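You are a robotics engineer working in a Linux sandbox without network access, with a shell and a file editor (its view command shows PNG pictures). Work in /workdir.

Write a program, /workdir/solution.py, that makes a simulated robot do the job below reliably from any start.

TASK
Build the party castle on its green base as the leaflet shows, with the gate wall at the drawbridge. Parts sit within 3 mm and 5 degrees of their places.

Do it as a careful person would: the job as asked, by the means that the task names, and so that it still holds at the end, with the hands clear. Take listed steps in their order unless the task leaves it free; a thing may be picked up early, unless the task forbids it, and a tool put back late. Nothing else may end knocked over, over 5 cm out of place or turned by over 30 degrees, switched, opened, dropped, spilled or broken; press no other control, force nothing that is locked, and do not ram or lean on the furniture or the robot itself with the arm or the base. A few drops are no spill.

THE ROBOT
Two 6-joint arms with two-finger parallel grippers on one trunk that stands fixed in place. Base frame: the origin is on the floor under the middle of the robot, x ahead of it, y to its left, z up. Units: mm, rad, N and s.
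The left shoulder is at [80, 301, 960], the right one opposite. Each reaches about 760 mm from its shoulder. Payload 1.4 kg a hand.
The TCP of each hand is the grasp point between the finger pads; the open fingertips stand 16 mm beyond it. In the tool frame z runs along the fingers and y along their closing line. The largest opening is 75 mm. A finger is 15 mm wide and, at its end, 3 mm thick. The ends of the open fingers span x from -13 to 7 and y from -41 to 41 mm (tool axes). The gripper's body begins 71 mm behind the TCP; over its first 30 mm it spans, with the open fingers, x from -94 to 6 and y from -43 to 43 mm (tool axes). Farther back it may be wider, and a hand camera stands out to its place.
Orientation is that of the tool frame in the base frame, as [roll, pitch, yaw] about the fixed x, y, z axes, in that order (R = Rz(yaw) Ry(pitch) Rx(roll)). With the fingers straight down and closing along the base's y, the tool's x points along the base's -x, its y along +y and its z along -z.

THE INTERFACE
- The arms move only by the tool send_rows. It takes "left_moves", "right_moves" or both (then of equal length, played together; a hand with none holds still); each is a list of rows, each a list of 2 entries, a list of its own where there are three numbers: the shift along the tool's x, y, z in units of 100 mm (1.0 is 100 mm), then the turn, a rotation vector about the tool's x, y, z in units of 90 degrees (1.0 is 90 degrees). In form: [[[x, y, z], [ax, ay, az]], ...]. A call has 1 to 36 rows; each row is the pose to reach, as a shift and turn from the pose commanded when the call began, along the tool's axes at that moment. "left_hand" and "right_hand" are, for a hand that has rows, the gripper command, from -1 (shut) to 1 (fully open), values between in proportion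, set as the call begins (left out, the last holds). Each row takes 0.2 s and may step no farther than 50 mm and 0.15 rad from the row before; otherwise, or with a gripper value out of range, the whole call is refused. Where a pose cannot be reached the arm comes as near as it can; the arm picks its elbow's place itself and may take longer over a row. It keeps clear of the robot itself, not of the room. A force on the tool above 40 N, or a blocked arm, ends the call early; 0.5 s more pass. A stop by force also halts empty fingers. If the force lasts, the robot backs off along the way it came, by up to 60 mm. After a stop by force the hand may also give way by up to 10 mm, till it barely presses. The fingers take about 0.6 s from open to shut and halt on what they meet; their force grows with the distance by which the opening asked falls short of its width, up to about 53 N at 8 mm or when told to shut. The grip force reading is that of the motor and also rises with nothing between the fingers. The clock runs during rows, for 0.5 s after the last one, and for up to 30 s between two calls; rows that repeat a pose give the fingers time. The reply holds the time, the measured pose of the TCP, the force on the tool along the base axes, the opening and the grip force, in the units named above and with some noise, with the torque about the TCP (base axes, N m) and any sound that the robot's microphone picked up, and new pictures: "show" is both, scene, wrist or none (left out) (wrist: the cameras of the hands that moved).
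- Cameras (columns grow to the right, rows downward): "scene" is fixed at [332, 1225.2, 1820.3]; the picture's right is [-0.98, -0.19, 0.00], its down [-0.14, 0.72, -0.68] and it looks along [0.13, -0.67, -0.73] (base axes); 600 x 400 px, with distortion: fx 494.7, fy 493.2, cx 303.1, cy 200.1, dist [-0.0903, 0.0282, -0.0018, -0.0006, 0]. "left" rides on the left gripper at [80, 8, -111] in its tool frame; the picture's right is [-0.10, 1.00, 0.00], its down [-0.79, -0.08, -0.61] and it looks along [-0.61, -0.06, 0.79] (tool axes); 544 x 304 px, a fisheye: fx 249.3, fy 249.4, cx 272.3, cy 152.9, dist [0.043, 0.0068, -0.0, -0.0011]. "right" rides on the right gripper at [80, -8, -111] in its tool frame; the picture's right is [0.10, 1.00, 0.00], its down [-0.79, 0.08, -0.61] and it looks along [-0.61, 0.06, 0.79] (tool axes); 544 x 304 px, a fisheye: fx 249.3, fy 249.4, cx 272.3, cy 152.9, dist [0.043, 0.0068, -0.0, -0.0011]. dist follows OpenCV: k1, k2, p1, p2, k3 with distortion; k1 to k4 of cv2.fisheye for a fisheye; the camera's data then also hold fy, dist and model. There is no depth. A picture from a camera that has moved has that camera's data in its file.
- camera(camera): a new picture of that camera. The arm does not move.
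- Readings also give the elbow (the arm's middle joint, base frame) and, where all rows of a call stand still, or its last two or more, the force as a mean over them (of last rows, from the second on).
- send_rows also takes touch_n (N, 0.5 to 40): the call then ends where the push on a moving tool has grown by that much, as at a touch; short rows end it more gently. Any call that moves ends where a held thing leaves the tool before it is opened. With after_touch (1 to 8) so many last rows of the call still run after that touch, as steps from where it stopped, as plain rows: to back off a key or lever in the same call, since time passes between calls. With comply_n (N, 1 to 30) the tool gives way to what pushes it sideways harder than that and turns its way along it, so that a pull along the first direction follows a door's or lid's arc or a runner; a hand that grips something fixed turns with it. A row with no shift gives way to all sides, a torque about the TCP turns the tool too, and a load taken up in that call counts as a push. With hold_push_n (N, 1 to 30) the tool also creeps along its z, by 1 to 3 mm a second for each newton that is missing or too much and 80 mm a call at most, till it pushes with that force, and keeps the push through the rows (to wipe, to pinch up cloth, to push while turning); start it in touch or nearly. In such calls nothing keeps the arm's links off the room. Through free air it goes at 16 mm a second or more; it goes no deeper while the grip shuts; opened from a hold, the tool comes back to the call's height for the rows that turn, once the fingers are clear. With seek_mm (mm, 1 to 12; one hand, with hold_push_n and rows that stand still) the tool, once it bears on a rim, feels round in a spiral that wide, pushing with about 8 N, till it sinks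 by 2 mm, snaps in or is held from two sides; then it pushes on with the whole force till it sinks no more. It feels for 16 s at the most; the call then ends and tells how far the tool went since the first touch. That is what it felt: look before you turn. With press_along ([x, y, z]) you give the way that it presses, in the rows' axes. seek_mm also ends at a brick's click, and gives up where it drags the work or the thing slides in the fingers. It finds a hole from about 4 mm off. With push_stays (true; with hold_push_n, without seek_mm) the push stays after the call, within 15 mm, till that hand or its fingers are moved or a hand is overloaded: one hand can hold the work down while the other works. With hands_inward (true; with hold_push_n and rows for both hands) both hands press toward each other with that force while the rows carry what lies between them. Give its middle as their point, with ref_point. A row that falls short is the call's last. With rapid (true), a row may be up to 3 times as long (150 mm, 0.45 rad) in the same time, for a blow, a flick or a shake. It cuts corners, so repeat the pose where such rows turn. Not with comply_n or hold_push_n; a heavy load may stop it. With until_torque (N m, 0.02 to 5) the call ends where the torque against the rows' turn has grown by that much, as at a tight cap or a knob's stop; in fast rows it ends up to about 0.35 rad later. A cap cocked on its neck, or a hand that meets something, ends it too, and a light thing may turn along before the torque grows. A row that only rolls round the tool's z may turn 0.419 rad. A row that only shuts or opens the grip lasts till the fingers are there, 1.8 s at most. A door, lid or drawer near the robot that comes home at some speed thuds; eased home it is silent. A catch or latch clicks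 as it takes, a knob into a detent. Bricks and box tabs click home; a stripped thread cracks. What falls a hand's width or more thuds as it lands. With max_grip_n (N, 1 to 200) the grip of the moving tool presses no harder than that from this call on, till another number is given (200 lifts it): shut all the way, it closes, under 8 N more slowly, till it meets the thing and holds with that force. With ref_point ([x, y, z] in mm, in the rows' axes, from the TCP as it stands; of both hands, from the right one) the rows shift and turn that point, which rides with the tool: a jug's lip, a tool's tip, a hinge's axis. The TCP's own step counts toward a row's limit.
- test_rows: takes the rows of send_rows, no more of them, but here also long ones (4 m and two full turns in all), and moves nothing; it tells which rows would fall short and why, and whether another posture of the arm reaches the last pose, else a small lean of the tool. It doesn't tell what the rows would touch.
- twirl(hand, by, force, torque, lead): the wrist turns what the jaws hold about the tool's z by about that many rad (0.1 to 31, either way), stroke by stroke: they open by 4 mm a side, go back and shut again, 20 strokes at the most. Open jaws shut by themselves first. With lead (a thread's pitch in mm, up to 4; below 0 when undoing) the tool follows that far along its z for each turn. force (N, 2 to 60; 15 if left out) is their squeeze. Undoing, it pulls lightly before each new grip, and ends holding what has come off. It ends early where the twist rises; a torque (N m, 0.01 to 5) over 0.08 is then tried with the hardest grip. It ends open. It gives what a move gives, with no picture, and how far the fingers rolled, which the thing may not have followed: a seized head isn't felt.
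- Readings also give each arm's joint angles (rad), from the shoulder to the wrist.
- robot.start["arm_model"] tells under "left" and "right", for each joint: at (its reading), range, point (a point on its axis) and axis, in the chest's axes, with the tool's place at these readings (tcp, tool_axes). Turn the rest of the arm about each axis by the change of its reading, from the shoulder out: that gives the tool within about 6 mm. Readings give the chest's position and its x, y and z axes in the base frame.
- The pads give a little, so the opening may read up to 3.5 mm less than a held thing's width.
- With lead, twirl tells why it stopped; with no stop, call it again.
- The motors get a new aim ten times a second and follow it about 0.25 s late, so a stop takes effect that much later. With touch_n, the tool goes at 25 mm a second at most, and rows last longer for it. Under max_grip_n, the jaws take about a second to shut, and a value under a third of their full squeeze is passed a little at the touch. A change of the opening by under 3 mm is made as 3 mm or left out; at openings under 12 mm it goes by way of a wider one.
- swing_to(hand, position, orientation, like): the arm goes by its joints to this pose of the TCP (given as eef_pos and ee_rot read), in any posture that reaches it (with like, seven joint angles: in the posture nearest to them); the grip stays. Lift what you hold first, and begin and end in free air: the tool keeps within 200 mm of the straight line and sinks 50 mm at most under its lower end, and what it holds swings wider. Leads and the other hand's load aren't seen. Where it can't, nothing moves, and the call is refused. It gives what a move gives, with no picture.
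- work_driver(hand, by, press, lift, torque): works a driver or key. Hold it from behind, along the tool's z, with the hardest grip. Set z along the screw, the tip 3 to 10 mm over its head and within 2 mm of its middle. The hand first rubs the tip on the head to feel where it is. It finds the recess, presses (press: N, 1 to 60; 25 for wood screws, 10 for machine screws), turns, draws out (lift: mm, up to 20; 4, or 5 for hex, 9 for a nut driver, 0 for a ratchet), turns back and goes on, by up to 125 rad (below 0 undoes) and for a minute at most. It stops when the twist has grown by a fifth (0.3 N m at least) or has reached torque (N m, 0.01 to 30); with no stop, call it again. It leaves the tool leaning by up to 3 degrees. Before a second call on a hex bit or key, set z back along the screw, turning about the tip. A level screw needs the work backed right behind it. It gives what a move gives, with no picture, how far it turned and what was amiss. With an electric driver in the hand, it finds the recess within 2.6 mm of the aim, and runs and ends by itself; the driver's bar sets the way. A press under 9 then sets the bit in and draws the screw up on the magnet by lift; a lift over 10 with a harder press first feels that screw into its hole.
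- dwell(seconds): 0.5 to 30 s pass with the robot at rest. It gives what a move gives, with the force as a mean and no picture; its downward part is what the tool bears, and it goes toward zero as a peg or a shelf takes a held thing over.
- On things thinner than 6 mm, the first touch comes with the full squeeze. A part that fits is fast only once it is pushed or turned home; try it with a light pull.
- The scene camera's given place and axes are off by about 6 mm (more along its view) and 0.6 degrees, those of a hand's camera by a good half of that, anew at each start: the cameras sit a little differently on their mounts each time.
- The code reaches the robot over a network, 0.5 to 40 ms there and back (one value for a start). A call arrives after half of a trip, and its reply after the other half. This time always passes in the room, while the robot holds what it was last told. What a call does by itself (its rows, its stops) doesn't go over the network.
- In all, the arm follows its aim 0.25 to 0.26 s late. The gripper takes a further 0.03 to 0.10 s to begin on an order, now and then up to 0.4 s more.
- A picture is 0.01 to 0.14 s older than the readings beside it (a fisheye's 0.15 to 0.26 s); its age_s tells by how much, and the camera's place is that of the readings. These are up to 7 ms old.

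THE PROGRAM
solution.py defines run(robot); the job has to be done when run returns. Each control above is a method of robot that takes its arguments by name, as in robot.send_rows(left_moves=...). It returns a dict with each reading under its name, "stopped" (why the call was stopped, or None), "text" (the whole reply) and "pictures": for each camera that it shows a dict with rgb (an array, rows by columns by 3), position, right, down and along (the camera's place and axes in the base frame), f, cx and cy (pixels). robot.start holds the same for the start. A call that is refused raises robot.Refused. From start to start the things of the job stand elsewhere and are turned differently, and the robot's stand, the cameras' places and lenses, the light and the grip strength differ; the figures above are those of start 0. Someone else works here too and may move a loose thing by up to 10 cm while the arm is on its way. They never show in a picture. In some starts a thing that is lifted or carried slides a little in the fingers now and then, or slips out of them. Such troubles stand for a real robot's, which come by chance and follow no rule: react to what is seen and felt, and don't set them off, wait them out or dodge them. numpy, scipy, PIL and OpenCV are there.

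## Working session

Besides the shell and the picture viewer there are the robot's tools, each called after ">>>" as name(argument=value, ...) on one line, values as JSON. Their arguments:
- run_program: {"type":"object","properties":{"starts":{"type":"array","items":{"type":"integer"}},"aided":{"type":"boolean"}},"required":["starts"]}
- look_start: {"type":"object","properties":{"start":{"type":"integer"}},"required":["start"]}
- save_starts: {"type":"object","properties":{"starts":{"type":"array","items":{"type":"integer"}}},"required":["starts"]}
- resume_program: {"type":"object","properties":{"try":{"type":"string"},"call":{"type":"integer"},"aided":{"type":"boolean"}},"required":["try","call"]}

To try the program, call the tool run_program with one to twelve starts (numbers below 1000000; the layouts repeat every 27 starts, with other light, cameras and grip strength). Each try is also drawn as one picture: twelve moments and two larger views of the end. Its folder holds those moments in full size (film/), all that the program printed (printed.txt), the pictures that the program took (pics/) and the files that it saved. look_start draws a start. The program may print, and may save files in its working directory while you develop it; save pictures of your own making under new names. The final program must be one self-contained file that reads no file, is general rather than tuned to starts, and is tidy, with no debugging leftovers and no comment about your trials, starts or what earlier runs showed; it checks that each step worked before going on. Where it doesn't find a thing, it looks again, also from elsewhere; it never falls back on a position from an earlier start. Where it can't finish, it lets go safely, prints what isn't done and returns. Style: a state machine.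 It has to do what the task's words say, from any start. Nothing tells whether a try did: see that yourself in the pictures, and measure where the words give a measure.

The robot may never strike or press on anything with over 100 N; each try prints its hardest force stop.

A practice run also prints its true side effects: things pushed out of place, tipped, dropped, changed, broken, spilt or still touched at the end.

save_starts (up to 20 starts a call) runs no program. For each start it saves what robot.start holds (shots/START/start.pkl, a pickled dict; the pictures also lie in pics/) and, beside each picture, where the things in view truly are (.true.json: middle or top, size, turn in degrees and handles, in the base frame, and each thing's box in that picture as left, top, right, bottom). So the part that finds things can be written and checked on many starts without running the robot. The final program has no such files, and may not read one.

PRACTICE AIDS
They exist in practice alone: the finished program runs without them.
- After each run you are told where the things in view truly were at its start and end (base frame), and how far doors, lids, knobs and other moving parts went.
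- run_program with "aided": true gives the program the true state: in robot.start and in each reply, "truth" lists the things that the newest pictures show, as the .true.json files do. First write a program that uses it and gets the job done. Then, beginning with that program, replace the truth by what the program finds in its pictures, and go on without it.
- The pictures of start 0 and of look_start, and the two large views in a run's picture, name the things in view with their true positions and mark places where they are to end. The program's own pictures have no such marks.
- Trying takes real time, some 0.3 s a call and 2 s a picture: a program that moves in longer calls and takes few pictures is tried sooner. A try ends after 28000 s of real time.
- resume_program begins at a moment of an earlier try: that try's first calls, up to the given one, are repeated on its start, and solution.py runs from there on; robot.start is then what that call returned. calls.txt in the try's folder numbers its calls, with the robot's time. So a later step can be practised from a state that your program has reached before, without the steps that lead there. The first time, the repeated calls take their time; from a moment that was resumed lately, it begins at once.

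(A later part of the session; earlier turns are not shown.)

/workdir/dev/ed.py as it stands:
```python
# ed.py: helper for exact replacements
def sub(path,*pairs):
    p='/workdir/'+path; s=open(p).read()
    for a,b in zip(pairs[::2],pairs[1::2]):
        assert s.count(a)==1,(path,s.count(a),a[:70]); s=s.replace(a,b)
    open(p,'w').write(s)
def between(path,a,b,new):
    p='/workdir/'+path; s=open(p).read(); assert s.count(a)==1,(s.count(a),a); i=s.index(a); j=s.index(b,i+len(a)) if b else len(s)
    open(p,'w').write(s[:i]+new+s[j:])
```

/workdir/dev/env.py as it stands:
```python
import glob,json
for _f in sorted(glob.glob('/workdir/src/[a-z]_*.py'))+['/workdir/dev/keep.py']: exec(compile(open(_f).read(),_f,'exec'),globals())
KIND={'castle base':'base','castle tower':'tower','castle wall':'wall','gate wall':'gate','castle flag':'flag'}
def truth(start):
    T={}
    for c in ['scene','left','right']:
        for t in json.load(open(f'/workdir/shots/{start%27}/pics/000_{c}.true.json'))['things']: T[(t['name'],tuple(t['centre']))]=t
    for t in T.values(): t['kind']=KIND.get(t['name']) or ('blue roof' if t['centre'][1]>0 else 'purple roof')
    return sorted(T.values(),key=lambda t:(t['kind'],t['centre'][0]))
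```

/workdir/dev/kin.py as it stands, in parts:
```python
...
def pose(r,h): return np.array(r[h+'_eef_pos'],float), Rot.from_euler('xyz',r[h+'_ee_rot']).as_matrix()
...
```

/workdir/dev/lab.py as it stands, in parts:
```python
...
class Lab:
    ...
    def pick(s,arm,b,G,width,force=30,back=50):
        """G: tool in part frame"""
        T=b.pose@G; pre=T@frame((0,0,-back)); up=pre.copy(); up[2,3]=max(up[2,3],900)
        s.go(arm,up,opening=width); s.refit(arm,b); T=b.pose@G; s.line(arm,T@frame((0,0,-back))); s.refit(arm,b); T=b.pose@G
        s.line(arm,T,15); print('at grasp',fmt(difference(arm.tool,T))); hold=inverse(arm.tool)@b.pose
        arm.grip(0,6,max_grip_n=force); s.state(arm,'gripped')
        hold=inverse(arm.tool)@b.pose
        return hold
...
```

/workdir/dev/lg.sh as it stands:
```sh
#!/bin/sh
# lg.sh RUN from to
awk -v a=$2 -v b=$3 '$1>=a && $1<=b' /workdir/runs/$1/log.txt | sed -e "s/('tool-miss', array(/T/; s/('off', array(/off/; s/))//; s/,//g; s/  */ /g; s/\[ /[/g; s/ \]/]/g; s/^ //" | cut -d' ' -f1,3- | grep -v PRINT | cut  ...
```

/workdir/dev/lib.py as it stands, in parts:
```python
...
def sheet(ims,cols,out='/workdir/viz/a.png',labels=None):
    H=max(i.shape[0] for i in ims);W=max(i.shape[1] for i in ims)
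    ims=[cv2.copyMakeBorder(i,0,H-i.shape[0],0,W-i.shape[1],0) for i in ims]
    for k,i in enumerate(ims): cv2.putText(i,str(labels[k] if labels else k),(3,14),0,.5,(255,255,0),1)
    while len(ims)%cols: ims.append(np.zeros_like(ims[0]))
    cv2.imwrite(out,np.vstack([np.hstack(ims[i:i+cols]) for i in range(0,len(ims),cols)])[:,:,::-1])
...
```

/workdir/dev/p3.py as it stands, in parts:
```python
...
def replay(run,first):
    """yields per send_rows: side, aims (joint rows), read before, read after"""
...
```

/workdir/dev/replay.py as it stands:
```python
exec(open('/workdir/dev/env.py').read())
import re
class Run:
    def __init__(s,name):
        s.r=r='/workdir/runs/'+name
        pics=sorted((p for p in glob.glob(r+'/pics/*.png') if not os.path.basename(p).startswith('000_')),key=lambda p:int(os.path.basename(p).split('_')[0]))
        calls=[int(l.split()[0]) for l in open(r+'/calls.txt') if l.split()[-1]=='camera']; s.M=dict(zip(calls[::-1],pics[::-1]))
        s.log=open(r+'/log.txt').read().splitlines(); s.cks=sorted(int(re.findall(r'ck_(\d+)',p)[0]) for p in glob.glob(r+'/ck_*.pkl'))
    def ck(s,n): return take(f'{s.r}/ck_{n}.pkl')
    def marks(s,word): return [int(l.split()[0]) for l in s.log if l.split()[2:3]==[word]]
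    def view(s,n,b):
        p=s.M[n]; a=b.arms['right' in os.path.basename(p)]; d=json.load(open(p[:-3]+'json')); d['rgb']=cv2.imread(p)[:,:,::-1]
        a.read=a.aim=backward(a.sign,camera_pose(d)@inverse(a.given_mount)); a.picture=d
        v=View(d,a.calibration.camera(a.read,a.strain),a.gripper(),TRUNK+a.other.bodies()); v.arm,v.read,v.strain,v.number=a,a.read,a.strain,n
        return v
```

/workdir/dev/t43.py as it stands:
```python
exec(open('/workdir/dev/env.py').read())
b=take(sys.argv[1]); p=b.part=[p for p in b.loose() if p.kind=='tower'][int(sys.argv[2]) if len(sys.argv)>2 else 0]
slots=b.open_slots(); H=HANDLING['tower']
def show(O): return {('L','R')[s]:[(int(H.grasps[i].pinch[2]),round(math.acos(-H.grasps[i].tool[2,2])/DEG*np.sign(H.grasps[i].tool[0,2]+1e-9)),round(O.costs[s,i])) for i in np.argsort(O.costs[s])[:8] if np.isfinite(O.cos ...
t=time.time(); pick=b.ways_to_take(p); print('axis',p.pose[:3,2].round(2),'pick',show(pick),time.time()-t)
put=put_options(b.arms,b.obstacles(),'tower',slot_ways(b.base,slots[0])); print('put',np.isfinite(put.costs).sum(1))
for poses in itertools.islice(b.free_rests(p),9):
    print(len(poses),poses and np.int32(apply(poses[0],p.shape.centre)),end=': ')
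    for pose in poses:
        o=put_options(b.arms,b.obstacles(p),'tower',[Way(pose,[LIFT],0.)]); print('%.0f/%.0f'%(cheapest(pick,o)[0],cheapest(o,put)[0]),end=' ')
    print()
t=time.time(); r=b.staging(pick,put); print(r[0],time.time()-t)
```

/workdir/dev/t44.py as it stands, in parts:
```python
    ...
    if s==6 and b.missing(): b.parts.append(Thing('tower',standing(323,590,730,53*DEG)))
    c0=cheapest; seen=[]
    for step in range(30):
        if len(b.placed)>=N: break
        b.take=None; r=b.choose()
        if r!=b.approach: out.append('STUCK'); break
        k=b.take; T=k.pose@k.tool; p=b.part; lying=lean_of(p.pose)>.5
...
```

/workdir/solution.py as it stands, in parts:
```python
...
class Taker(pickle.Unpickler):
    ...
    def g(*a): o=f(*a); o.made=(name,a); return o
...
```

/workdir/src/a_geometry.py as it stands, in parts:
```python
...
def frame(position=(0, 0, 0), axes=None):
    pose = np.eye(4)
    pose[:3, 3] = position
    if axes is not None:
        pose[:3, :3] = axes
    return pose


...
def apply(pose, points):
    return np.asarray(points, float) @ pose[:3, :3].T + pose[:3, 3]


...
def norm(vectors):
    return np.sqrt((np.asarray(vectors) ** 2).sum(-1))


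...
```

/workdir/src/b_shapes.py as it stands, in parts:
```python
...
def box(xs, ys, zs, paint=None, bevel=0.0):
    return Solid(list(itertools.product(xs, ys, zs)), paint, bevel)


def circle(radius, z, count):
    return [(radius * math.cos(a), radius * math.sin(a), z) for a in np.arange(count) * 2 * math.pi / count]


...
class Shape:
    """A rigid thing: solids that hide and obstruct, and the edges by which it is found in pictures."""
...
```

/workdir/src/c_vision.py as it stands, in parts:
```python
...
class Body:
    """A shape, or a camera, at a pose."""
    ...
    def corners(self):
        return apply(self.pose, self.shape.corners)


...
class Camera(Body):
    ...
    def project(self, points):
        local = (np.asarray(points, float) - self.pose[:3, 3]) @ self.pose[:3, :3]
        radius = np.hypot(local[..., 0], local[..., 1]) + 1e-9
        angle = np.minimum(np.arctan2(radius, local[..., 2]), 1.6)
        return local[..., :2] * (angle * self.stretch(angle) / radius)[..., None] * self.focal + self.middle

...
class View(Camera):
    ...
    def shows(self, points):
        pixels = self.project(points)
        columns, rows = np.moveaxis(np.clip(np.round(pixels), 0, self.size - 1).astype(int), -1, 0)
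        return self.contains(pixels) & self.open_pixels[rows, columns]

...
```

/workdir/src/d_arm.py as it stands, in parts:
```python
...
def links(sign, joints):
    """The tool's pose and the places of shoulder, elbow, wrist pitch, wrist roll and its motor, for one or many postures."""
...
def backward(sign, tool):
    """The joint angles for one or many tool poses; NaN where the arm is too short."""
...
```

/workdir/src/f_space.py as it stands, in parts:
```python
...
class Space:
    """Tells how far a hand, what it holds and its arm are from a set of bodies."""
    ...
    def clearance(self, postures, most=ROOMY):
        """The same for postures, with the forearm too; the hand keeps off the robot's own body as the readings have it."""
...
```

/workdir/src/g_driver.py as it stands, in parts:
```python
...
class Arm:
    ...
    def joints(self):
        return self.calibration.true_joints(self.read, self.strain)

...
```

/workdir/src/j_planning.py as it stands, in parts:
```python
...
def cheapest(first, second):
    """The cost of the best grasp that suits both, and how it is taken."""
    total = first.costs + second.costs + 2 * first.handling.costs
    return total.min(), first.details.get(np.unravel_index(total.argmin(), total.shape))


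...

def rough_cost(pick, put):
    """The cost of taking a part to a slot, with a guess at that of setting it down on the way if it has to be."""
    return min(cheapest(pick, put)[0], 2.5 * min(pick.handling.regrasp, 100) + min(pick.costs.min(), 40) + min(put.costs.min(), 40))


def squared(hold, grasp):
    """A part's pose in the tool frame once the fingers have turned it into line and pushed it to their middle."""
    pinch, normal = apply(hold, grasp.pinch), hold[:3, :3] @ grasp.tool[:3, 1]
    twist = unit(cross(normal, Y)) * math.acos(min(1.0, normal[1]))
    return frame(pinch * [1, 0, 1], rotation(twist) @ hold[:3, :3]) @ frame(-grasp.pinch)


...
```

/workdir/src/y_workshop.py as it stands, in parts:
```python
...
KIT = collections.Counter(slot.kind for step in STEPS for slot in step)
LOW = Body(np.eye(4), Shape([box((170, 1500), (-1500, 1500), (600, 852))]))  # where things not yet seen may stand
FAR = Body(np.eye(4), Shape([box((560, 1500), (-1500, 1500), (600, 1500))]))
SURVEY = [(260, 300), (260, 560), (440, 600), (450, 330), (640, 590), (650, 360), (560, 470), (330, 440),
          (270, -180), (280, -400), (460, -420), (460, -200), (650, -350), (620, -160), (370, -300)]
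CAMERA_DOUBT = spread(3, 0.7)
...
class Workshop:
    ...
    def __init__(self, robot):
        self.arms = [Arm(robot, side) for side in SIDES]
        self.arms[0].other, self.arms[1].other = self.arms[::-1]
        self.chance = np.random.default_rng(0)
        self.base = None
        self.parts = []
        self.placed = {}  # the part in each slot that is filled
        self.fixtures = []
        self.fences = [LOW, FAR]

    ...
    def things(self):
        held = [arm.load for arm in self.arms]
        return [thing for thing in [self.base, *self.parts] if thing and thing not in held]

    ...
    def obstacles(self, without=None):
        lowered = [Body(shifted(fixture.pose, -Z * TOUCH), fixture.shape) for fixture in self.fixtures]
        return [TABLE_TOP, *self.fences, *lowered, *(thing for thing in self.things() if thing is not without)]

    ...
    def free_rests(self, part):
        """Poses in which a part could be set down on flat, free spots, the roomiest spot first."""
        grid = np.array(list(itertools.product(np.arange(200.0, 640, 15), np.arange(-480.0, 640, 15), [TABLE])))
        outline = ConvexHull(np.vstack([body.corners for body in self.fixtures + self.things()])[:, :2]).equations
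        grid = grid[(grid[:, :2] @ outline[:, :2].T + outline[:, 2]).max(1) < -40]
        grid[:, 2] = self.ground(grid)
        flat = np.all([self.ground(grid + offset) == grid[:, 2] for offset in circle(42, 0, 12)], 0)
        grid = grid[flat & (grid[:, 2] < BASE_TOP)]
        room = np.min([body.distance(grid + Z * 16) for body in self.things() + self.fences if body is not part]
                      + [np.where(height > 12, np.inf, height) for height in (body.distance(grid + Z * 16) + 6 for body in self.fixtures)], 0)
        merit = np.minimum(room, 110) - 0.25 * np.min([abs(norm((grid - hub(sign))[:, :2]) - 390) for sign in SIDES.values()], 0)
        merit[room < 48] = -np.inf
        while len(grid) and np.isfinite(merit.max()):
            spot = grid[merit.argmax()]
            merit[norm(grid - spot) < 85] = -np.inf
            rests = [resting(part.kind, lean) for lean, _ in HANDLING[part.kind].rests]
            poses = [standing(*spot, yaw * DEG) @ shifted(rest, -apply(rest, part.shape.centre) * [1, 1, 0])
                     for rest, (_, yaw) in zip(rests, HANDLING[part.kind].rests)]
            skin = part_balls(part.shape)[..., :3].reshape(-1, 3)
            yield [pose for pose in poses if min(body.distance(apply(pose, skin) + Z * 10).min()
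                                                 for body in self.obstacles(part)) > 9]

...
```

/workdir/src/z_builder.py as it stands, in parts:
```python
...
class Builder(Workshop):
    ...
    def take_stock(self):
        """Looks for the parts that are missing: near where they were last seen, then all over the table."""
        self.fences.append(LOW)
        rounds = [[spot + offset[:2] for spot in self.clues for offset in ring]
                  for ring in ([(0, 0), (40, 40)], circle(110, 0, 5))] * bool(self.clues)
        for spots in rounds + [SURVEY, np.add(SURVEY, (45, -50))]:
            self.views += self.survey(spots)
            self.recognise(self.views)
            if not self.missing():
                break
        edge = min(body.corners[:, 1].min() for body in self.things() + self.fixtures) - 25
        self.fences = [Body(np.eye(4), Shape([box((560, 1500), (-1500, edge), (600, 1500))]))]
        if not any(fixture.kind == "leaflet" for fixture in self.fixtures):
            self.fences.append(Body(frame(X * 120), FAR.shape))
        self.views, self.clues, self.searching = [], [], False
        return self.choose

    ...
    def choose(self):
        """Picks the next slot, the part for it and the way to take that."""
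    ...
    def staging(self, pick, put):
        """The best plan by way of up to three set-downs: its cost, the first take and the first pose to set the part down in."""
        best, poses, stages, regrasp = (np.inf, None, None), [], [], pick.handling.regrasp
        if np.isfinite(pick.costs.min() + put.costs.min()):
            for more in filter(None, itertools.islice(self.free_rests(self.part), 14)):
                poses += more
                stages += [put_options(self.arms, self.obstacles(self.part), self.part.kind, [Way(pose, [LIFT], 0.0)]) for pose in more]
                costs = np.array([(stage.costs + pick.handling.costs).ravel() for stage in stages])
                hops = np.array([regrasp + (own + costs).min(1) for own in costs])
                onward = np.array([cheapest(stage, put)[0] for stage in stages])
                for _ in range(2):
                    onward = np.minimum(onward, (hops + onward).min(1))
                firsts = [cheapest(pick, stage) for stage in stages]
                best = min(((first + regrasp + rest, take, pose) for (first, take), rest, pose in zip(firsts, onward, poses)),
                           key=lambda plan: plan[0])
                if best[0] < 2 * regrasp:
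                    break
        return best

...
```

View /workdir/viz/a.png

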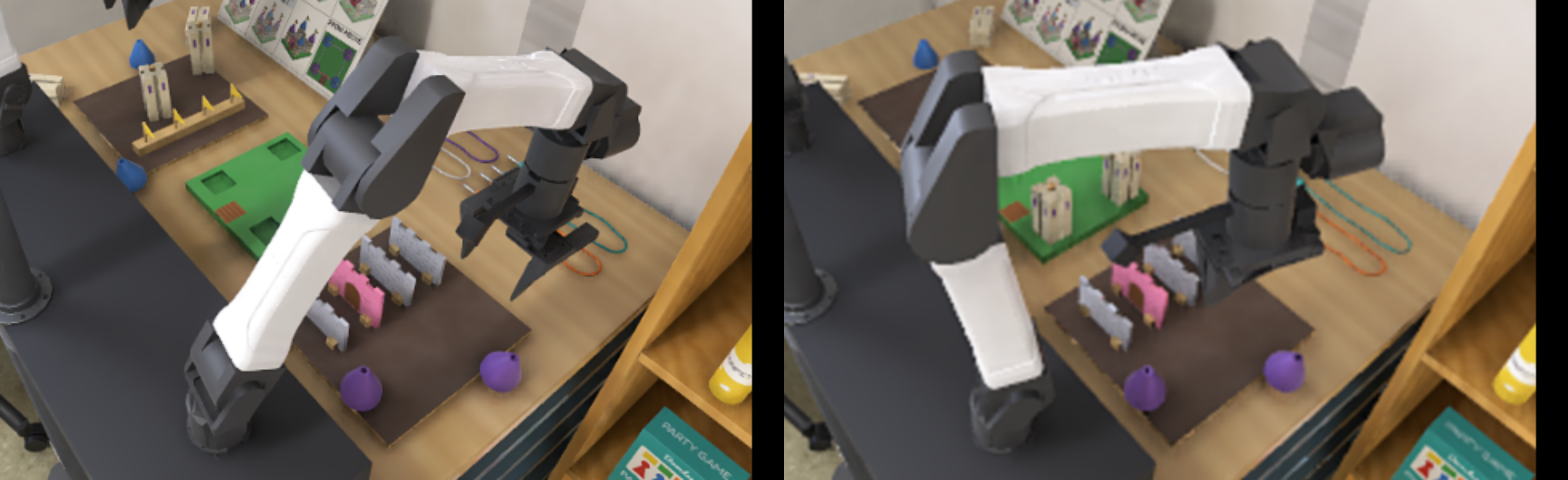

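```bash
cd /workdir && cat > dev/t47.py <<'EOF'
exec(open('/workdir/dev/replay.py').read())
R=Run(sys.argv[1]); b=R.ck(R.cks[0]); c=np.array(eval(sys.argv[2]),float); out=[]
for n in sorted(R.M):
    if n>int(sys.argv[3]): break
    v=R.view(n,b)
    if v.shows(c[None])[0]: out.append((norm(v.pose[:3,3]-c),n,v))
out.sort(key=lambda e:e[0]); ims=[]
for d,n,v in out[:6]:
    im=np.clip(v.image*1.3,0,255).astype(np.uint8).copy(); p=v.project(c); cv2.circle(im,(int(p[0]),int(p[1])),4,(255,0,0),1); ims.append(im[::-1,::-1].copy()); print(n,np.int32(v.pose[:3,3]))
sheet(ims,2,labels=[e[1] for e in out])
EOF
python3 dev/t47.py 031_start101 "(120,720,900)" 260; cp viz/a.png viz/b.png; python3 - <<'EOF'
import cv2,numpy as np
ims=[cv2.imread(f'/workdir/shots/{s}/pics/000_scene.png') for s in (20,6,0,17,25,21)]
ims=[cv2.resize(i,(540,360)) for i in ims]
cv2.imwrite('/workdir/viz/a.png',np.vstack([np.hstack(ims[:3]),np.hstack(ims[3:])]))
EOF
```

```text
30 [ 116   25 1014]
44 [ 149 -111  950]
50 [ 280 -124 1068]
190 [ 492 -308  888]
192 [ 492 -308  888]
195 [ 492 -308  888]
```

View /workdir/viz/b.png

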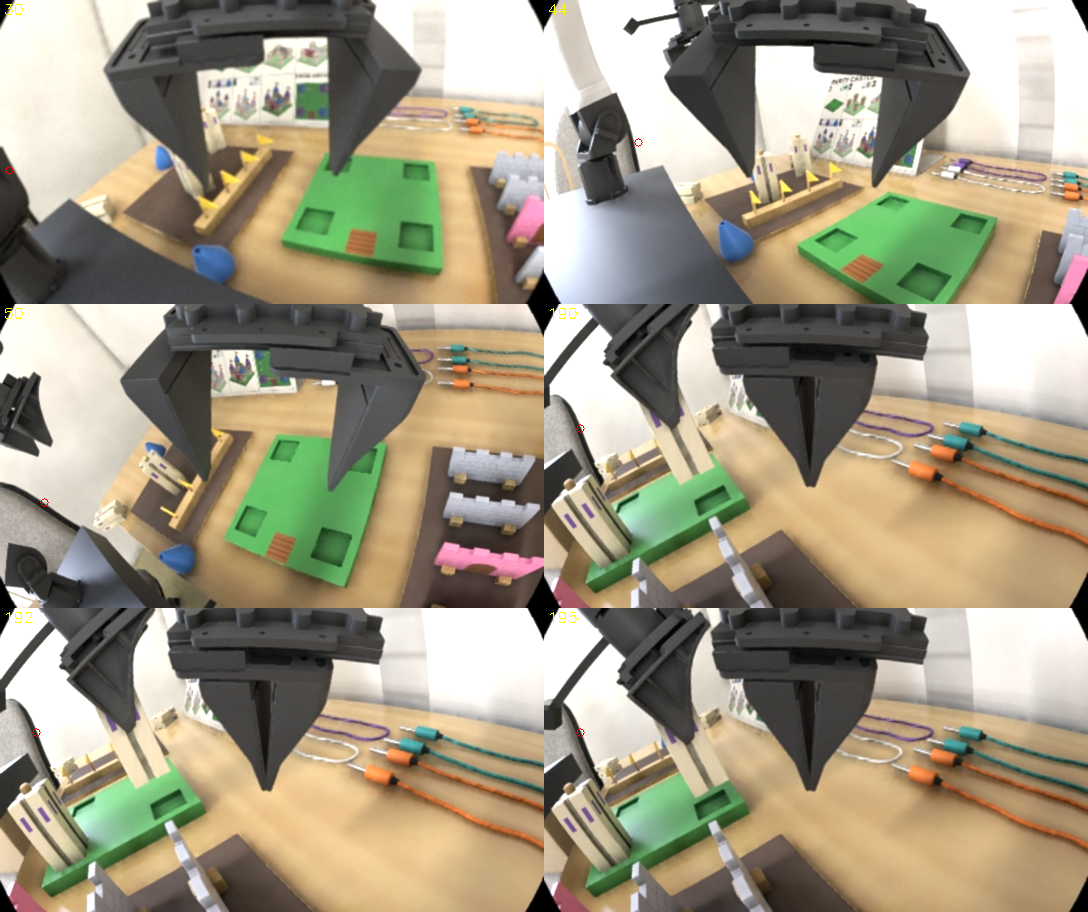

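View /workdir/viz/a.png

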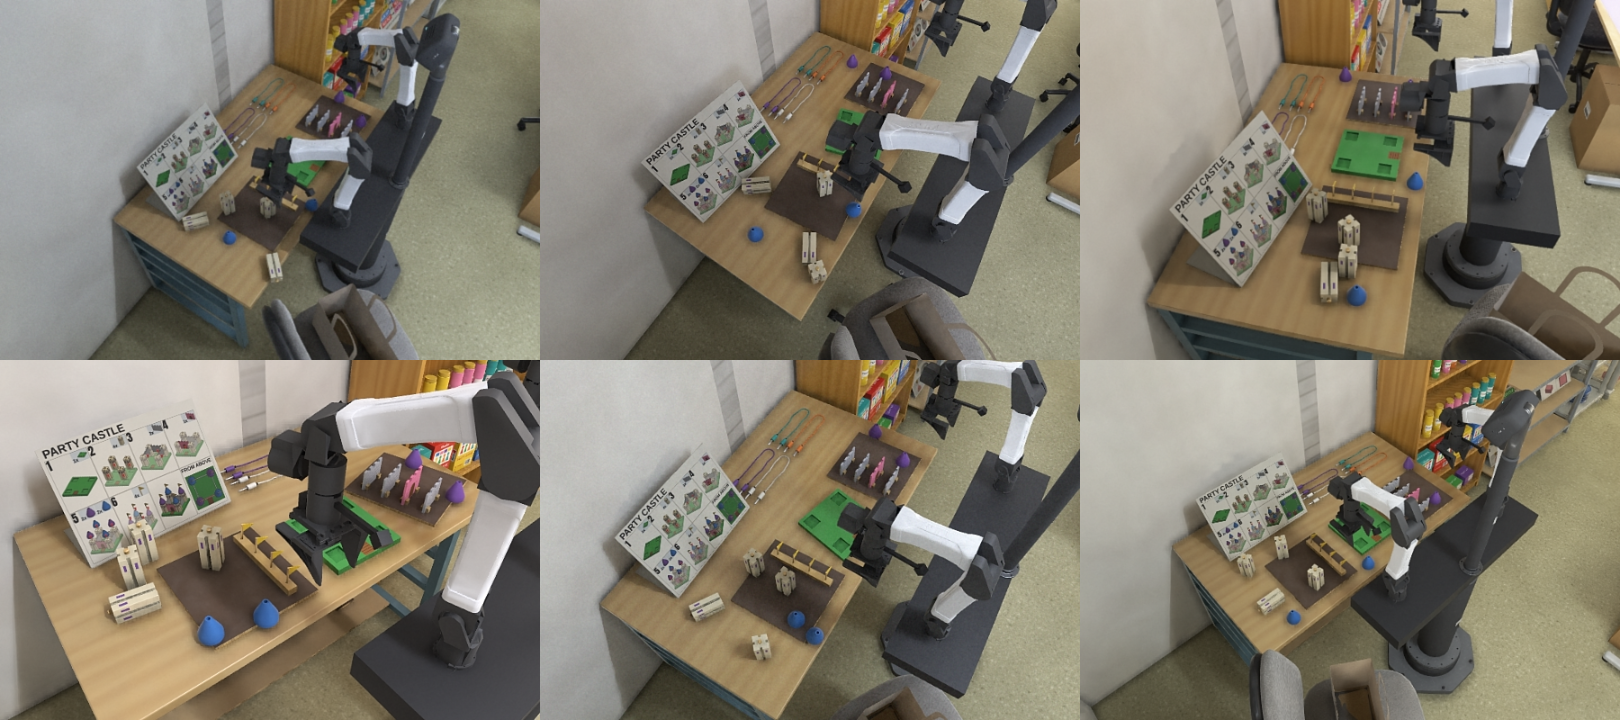

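```bash
cd /workdir && cat > dev/t48.py <<'EOF'
exec(open('/workdir/dev/replay.py').read())
R=Run('031_start101')
for n in R.cks:
    b=R.ck(n)
    if n in(105,245,249,253,257,261,265): 
        a=b.arms[0]; T,P=links(1,a.joints); print(n,b.state,a.read.round(2),'tcp',np.int32(T[:3,3]),'pitch,roll,motor',np.int32(P[2:]).tolist(),'cam',np.int32(apply(T,(80,8,-111))),'F',a.force)
EOF
python3 dev/t48.py; python3 - <<'EOF'
import cv2,numpy as np,json
ims=[]
for s in (20,21,0,6):
    d=json.load(open(f'/workdir/shots/{s}/pics/000_scene.json')); im=cv2.imread(f'/workdir/shots/{s}/pics/000_scene.png'); im=cv2.resize(im,None,fx=1.3,fy=1.3)
    R=np.array([d['right'],d['down'],d['along']]); K=np.array([[d['f'],0,d['cx']],[0,d['fy'],d['cy']],[0,0,1]])
    pr=lambda P:cv2.projectPoints(np.array(P,float),cv2.Rodrigues(R)[0],-R@np.array(d['position']),K,np.array(d['dist']))[0][:,0]*1.3
    for z,c in((730,(255,255,0)),):
        for x in range(0,1001,100): cv2.polylines(im,[np.int32(pr([(x,y,z) for y in range(400,901,50)]))],False,c,1); cv2.putText(im,str(x),tuple(np.int32(pr([(x,400,z)])[0]).tolist()),0,.35,(0,0,255),1)
        for y in range(400,901,100): cv2.polylines(im,[np.int32(pr([(x,y,z) for x in range(0,1001,50)]))],False,c,1); cv2.putText(im,str(y),tuple(np.int32(pr([(1000,y,z)])[0]).tolist()),0,.35,(0,0,255),1)
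    print(s,d['position']); ims.append(im[150:])
cv2.imwrite('/workdir/viz/a.png',np.vstack([np.hstack(ims[:2]),np.hstack(ims[2:])]))
EOF
```

```text
105 choose [-1.42  0.66  1.43  1.28  0.96  0.73] tcp [232 647 905] pitch,roll,motor [[125, 721, 1095], [123, 712, 1022], [134, 779, 1013]] cam [ 203  602 1031] F [-0.3 -2.5 -2.6]
245 choose [-1.45  0.58  1.52  1.28  0.99  0.71] tcp [213 632 911] pitch,roll,motor [[109, 705, 1104], [107, 695, 1031], [115, 762, 1021]] cam [ 189  587 1038] F [ 1.1  0.6 -0.4]
249 choose [-1.41  0.66  1.76  1.16  1.1   0.87] tcp [208 575 833] pitch,roll,motor [[122, 685, 1022], [119, 661, 952], [129, 725, 930]] cam [210 562 969] F [-1.  -1.9 -0.8]
253 choose [-1.44  0.78  1.47  1.32  0.96  0.7 ] tcp [219 623 860] pitch,roll,motor [[116, 731, 1036], [113, 708, 966], [121, 772, 945]] cam [193 602 993] F [-0.4  1.1 -2.6]
257 choose [-1.49  0.63  1.59  1.25  1.03  0.8 ] tcp [198 623 878] pitch,roll,motor [[96, 707, 1069], [94, 690, 997], [100, 757, 982]] cam [ 186  592 1011] F [-0.4  0.9 -0.7]
261 choose [-1.5   0.83  1.5   1.38  0.96  0.73] tcp [198 608 848] pitch,roll,motor [[91, 733, 1009], [89, 700, 943], [93, 760, 913]] cam [178 605 983] F [-0.3  3.2 -2.2]
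20 [-202.5, 1167.3, 2299.3]
21 [-455.7, 1016.2, 2232.1]
0 [332.0, 1225.2, 1820.3]
6 [222.4, 737.1, 1723.3]
```

View /workdir/viz/a.png

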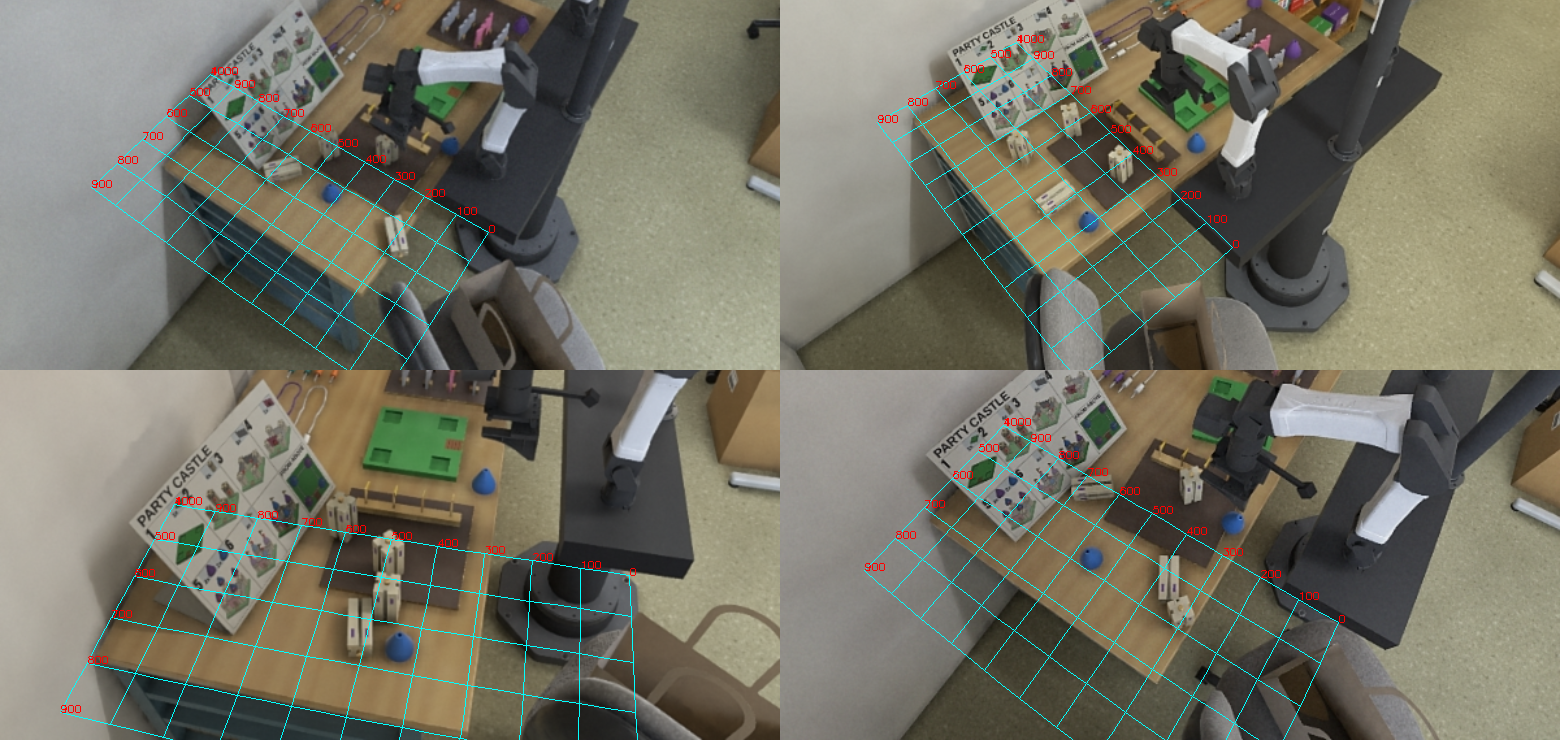

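```bash
cd /workdir && sed -i "s/out.append('STUCK'); break/out.append('STUCK'); keep(take(f'cks\/{s}.pkl') if 0 else last,'viz\/stuck.pkl'); break/; s/b.take=None; r=b.choose()/b.take=None; keep(b,'viz\/tmp.pkl'); last=take('viz\/tmp.pkl'); r=b.choose()/" dev/t44.py && python3 dev/t44.py "[25]" && python3 dev/t43.py viz/stuck.pkl
```

```text
25 STUCK 10s
axis [0.52 0.86 0.  ] pick {'L': [(28, 135, 16), (28, 142, 24), (28, 128, 42)], 'R': []} 0.3910691738128662
put [ 0 11]
15 [575 390 794]: inf/inf inf/inf inf/inf inf/inf 36/inf 71/inf 36/inf 38/inf inf/inf inf/inf inf/inf inf/inf inf/inf inf/inf inf/inf 
6 [455 345 794]: inf/inf inf/inf inf/inf 36/inf inf/inf inf/inf 
8 [635 540 785]: inf/inf inf/inf inf/inf 45/inf 36/inf inf/inf inf/inf inf/inf 
15 [ 545 -315  794]: inf/0 inf/0 inf/0 inf/inf inf/inf inf/inf inf/inf inf/inf inf/inf inf/inf inf/inf inf/inf inf/inf inf/inf inf/4 
inf 1.1126518249511719
```

```bash
cd /workdir && cat > /tmp/e.py <<'EOF'
exec(open('dev/ed.py').read())
between('src/j_planning.py','def rough_cost(pick, put):','def squared(hold, grasp):','''def rough_cost(pick, put):
    """The cost of taking a part to a slot, with a guess at that of setting it down on the way, or of changing hands."""
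    picks, puts = np.minimum(pick.costs.min(1), 60), np.minimum(put.costs.min(1), 60)
    return min(cheapest(pick, put)[0], 2.5 * min(pick.handling.regrasp, 100) + min((picks + puts).min(), 25 + picks.min() + puts.min()))


''')
sub('src/y_workshop.py','merit[norm(grid - spot) < 85] = -np.inf','merit[norm(grid - spot) < 60] = -np.inf')
sub('src/z_builder.py','itertools.islice(self.free_rests(self.part), 14)','itertools.islice(self.free_rests(self.part), 20)')
sub('src/y_workshop.py','''LOW = Body(np.eye(4), Shape([box((170, 1500), (-1500, 1500), (600, 852))]))  # where things not yet seen may stand
FAR = Body(np.eye(4), Shape([box((560, 1500), (-1500, 1500), (600, 1500))]))
''','''LOW = Body(np.eye(4), Shape([box((170, 1500), (-1500, 1500), (600, 852))]))  # where things not yet seen may stand
FAR = Body(np.eye(4), Shape([box((560, 1500), (-1500, 1500), (600, 1500))]))
ASIDE = Body(np.eye(4), Shape([box((-500, 250), (690, 1500), (600, 1090))]))  # where a chair may stand before the table
''')
sub('src/y_workshop.py','self.fences = [LOW, FAR]','self.fences = [LOW, FAR, ASIDE]')
sub('src/z_builder.py','''        edge = min(body.corners[:, 1].min() for body in self.things() + self.fixtures) - 25
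        self.fences = [Body(np.eye(4), Shape([box((560, 1500), (-1500, edge), (600, 1500))]))]
''','''        edge = min(body.corners[:, 1].min() for body in self.things() + self.fixtures) - 25
        front = min(body.corners[:, 0].min() for body in [self.base, *self.fixtures]) - 80
        self.fences = [Body(np.eye(4), Shape([box((560, 1500), (-1500, edge), (600, 1500))])), Body(frame(X * (front - 250)), ASIDE.shape)]
''')
sub('dev/t44.py',"    c0=cheapest;","    b.fences.append(Body(frame(X*(min(q.corners[:,0].min() for q in [b.base,*b.fixtures])-330)),ASIDE.shape))\n    c0=cheapest;")
EOF
python3 /tmp/e.py; python3 dev/t44.py "[0,6,8,12,14,15]" & python3 dev/t44.py "[17,18,20,21,25,26]" > /tmp/o2; wait; cat /tmp/o2
```

```text
0 TL6(lie[501 633] ax102 h72 t14/98 s12)> TL0(lie[500 450] ax120 h72 t45/45 s0) 40s
6 TL0(lie[387 538] ax122 h72 t23/68 s0) TL1(lie[686 442] ax38 h56 t45/135 s0)> TL1(lie[440 420] ax-60 h72 t23/68 s0) 51s
8 TL0(lie[561 305] ax-36 h56 t8/98 s0)> TL0(lie[320 405] ax120 h84 t45/45 s0) 60s
12 TL0(lie[506 515] ax65 h72 t7/98 s0)> TL0(lie[335 495] ax120 h72 t45/45 s0)> 75s
14 TL1(lie[699 342] ax6 h72 t45/135 s0)> TL0(lie[485 360] ax90 h72 t30/60 s0)> 60s
15 TL8(lie[483 521] ax89 h84 t32/68 s24) 26s
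17 TL2([655 640] ax-0 h72 t60/60 s12) TL2([725 581] ax-0 h72 t68/68 s12) TL6(lie[582 674] ax81 h84 t46/135 s12)> TL1(lie[470 495] ax120 h84 t30/60 s0)> 35s
18 TL3(lie[654 580] ax76 h28 t48/142 s12)> TL2(lie[440 360] ax-0 h72 t15/75 s0)> 50s
20 TL0(lie[202 561] ax134 h42 t0/90 s0)> TL0(lie[290 555] ax-60 h72 t30/60 s0) TL1(lie[590 563] ax51 h72 t37/128 s0)> TL0(lie[320 450] ax120 h72 t45/45 s0) 67s
21 TL8(lie[410 631] ax90 h72 t28/75 s24) 36s
25 TL3([662 363] ax-0 h84 t38/38 s12) TL16(lie[720 564] ax59 h28 t49/135 s15)> TL7(lie[455 345] ax-0 h84 t8/82 s0) 43s
26 TL0(lie[581 406] ax11 h72 t27/82 s0)> TL2(lie[485 495] ax-60 h72 t38/52 s10) 66s
```

```bash
cd /workdir && dev/lg.sh 031_start101 355 372 220; echo; dev/lg.sh 031_start81 684 712 220
```

```text
355 confirm tower False [0. 0. 0. 0. 0. 0.] 12:330 true [-11 -2 0] L90 Y-15
355 GONE [('tower' [590 563 752] 'true [-11 -2 0] L90 Y-15')]
355 CHOOSE
355 TAKE_STOCK
360 found tower[598 577 762]L90 [('leaflet' [652 378]) ('rack' [387 -259]) ('stand' [389 361])] missing {}
360 CHOOSE
360 -> front left tower [598 577 762] left pinch [0. 0. 56.] tilt 32 in part 120 skew 12 open 75.0 rest (array([377 372 761] dtype=int32) 90) cpu 2
360 APPROACH
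363 GRASP
363 confirm tower True [-1.4 -3.3 -13. 0. 0.3 0.2] 95:169 T[-66.1 -27. 179.2 4.4 8. -0.9] true [-18 -13 3] L90 Y-38
365 confirm tower True [-5.6 -6. -1.5 -0.7 -0.1 -0.1] 144:157/162:166 T[-6.4 10.2 68.7 0.8 -0. 1.6] true [-12 -7 5] L90 Y-28
367 confirm tower True [0.4 -2.5 0. 0.3 -0.1 -0.2] 145:156/162:166/146:177 T[-1.6 10.2 36. 0. -0.3 1.1] true [-13 -5 5] L90 Y-38
369 confirm tower True [0.4 0. 0.1 0.1 0.2 -0.] 142:156/162:166/145:177/168:246 T[4.1 11.6 20. 0.3 -1. 1.] true [-13 -5 5] L90 Y-17
372 TROUBLE stopped in row 2 (left hand): the force on the tool passed its limit at 40 N (the readings are from after the stop); the commanded pose is now the measured one
372 END placed 3 troubles 7 cpu 55

684 castle base 19:25/23:28 [0.2 -0.1 -0.] part 55:86/26:30 cam 2.1 1.1 off [-0.8 -0.7 1.3 0.3 0.2 90.1] true [13 0 -1] L0
685 grip 72.0 -> 72.2 F [-1.3 0.2 0.8]
686 CHECK_PLACE
688 castle base 15:19/23:28 [0.2 0.3 -0.] part 89:93/47:55 cam 1.9 1.5 off [-0.5 -0.8 0.9 -0.2 0.1 1.4] true [12 0 -1] L0
688 CHOOSE
688 -> back right roof [668 -349 757] right pinch [0. 0. 10.99] tilt 45 in part 45 skew 0 open 75.0 rest None cpu 0
688 APPROACH
691 GRASP
693 confirm purple roof True [2.6 -1.6 -1.4 -0.5 1. 1.5] 58:93 T[-17.3 18.2 55.1 1.1 -0.9 -0.8] true [8 2 1] L0
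695 confirm purple roof True [0. 0.3 1.1 -0. 0.2 -0.6] 60:93/47:61 T[-4.5 5.6 22.2 0.2 -0.6 0.7] true [8 2 0] L0
697 confirm purple roof True [-1.1 1.8 1. 0.2 -1.2 3.9] 67:93/46:61/65:75 T[5.3 1.4 7.3 0.2 0.5 -3.6] true [10 1 -1] L0
698 TROUBLE stopped in row 2 (right hand): the force on the tool passed its limit at 40 N (the readings are from after the stop); the commanded pose is now the measured one
698 RECOVER
700 CHOOSE
700 -> back right roof [670 -348 757] right pinch [0. 0. 10.99] tilt 45 in part 45 skew 0 open 75.0 rest None cpu 0
700 APPROACH
703 GRASP
703 confirm purple roof True [-0.6 -0.7 -2.1 0.2 -0.1 -0.5] 77:93 T[-35. 98.2 179.6 25.3 -4.1 16.1] true [10 1 1] L0
705 confirm purple roof True [-0. 0.3 1.7 0. 0.2 2.6] 72:93/73:92 T[-14.7 13.4 53.5 0.5 -0.4 -3.1] true [10 1 0] L0
707 confirm purple roof True [0.3 -0.7 0.1 -0.1 0.1 0.5] 73:93/76:92/46:61 T[-5.3 4. 21.2 0. -0.1 -1.5] true [10 2 0] L0
709 confirm purple roof True [-0.4 0.4 0.4 0. -0.4 -1.3] 72:92/77:93/46:61/69:75 T[3.8 -0.6 4.6 0.1 -0. 0.5] true [10 1 -1] L0
```

```bash
cd /workdir && python3 dev/ov.py 031_start101 355 363 365 367 369 -s 2 -c 420 -n 3; cp viz/a.png viz/b.png;  python3 dev/ov.py 031_start81 693 695 697 -s 2 -c 420 -n 3
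```

```text
no picture 363
```

View /workdir/viz/b.png

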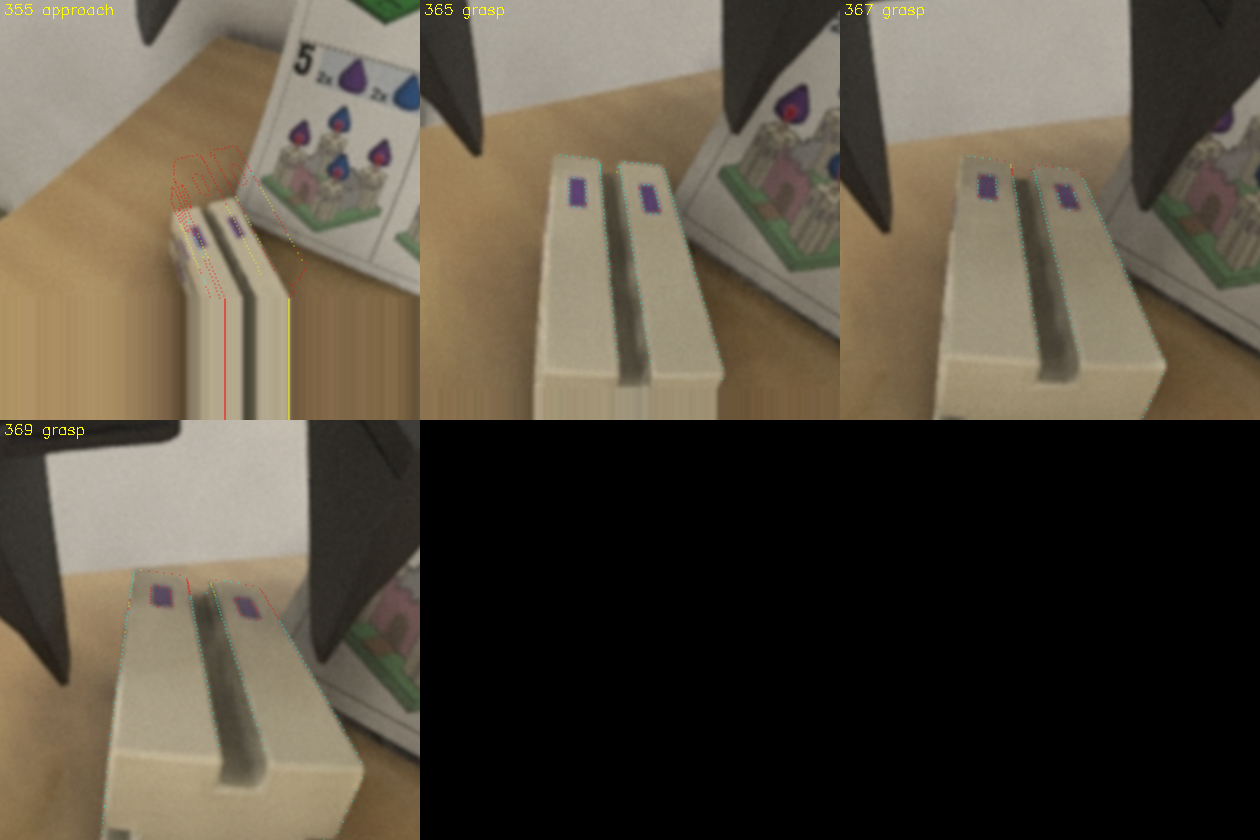

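View /workdir/viz/a.png

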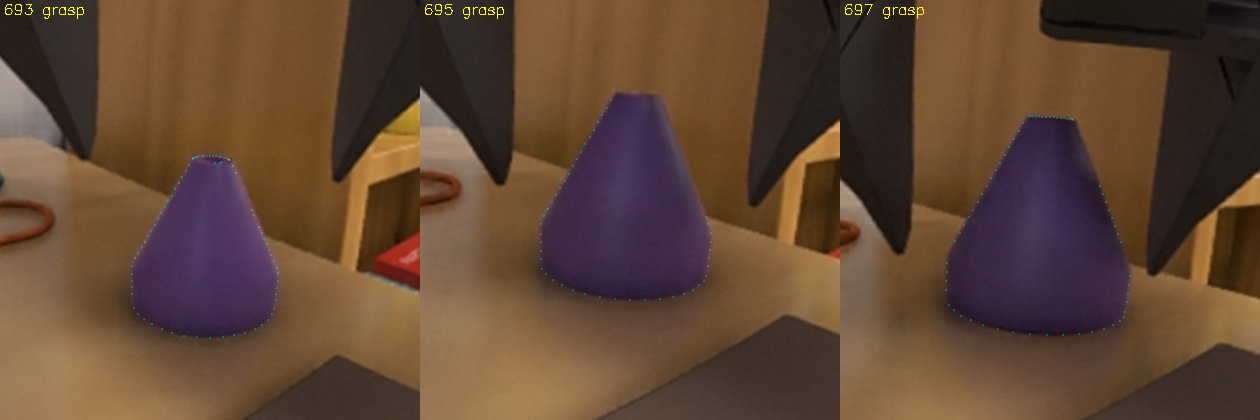

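```bash
cd /workdir && cat > dev/t49.py <<'EOF'
exec(open('/workdir/dev/replay.py').read())
R=Run(sys.argv[1]); b=R.ck(int(sys.argv[2])); b.choose(); a=b.arm; k=b.take
print('things',[(p.kind,np.int32(p.centre).tolist()) for p in b.things() if norm(p.centre-b.part.centre)<260])
for n in map(int,sys.argv[3:]):
    v=R.view(n,b); T=a.tool; g=a.calibration.backward(k.pose@k.tool)
    print(n,'read',a.read.round(3),'true',a.joints.round(3),'goal',g.round(3),'tcp',T[:3,3].round(),'cam',v.pose[:3,3].round())
    print('    ',[(getattr(o,'kind','?'),round(float(Space(a,[o],75).clearance([a.joints],40.)[0]))) for o in b.obstacles() if Space(a,[o],75).clearance([a.joints],40.)[0]<40])
EOF
python3 dev/t49.py 031_start101 360 365 367 369; python3 dev/t49.py 031_start81 688 693 695 697 709;  python3 dev/ov.py 031_start101 355 362 -s 1.4
```

```text
things [('blue roof', [431, 541, 757]), ('tower', [598, 577, 762])]
365 read [-0.49  1.16  0.74  0.78  1.6   0.46] true [-0.48  1.18  0.74  0.68  1.62  0.47] goal [-0.41  1.31  0.73  0.53  1.86  0.39] tcp [583. 571. 815.] cam [493. 483. 868.]
     [('tower', 19)]
367 read [-0.48  1.22  0.76  0.7   1.58  0.46] true [-0.48  1.24  0.76  0.6   1.6   0.47] goal [-0.41  1.31  0.73  0.53  1.86  0.39] tcp [588. 568. 782.] cam [497. 482. 835.]
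     [('?', 29), ('tower', 10)]
369 read [-0.48  1.28  0.72  0.69  1.58  0.45] true [-0.48  1.3   0.71  0.58  1.61  0.47] goal [-0.41  1.31  0.73  0.53  1.86  0.39] tcp [594. 570. 766.] cam [502. 484. 818.]
     [('?', 13), ('?', 34), ('tower', 9)]
things [('purple roof', [668, -349, 757])]
693 read [0.08 1.09 0.98 0.47 2.18 0.73] true [0.07 1.11 0.99 0.52 2.14 0.74] goal [0.04 1.27 0.89 0.44 2.14 0.71] tcp [ 650. -326.  800.] cam [ 552. -228.  823.]
     [('?', 30), ('purple roof', 32)]
695 read [0.06 1.21 0.88 0.44 2.17 0.68] true [0.04 1.23 0.89 0.49 2.13 0.69] goal [0.04 1.27 0.89 0.44 2.14 0.71] tcp [ 663. -340.  769.] cam [ 563. -243.  791.]
     [('?', 26), ('?', 17), ('?', 26), ('purple roof', 12)]
697 read [0.05 1.29 0.79 0.46 2.17 0.69] true [0.04 1.3  0.79 0.51 2.13 0.69] goal [0.04 1.27 0.89 0.44 2.14 0.71] tcp [ 671. -344.  755.] cam [ 572. -246.  777.]
     [('?', 12), ('?', 13), ('?', 19), ('purple roof', 6)]
709 read [0.03 1.21 0.96 0.29 2.11 0.58] true [0.02 1.23 0.97 0.34 2.07 0.58] goal [0.04 1.27 0.89 0.44 2.14 0.71] tcp [ 669. -346.  752.] cam [ 560. -258.  773.]
     [('?', 10), ('?', 7), ('?', 15), ('purple roof', 8)]
```

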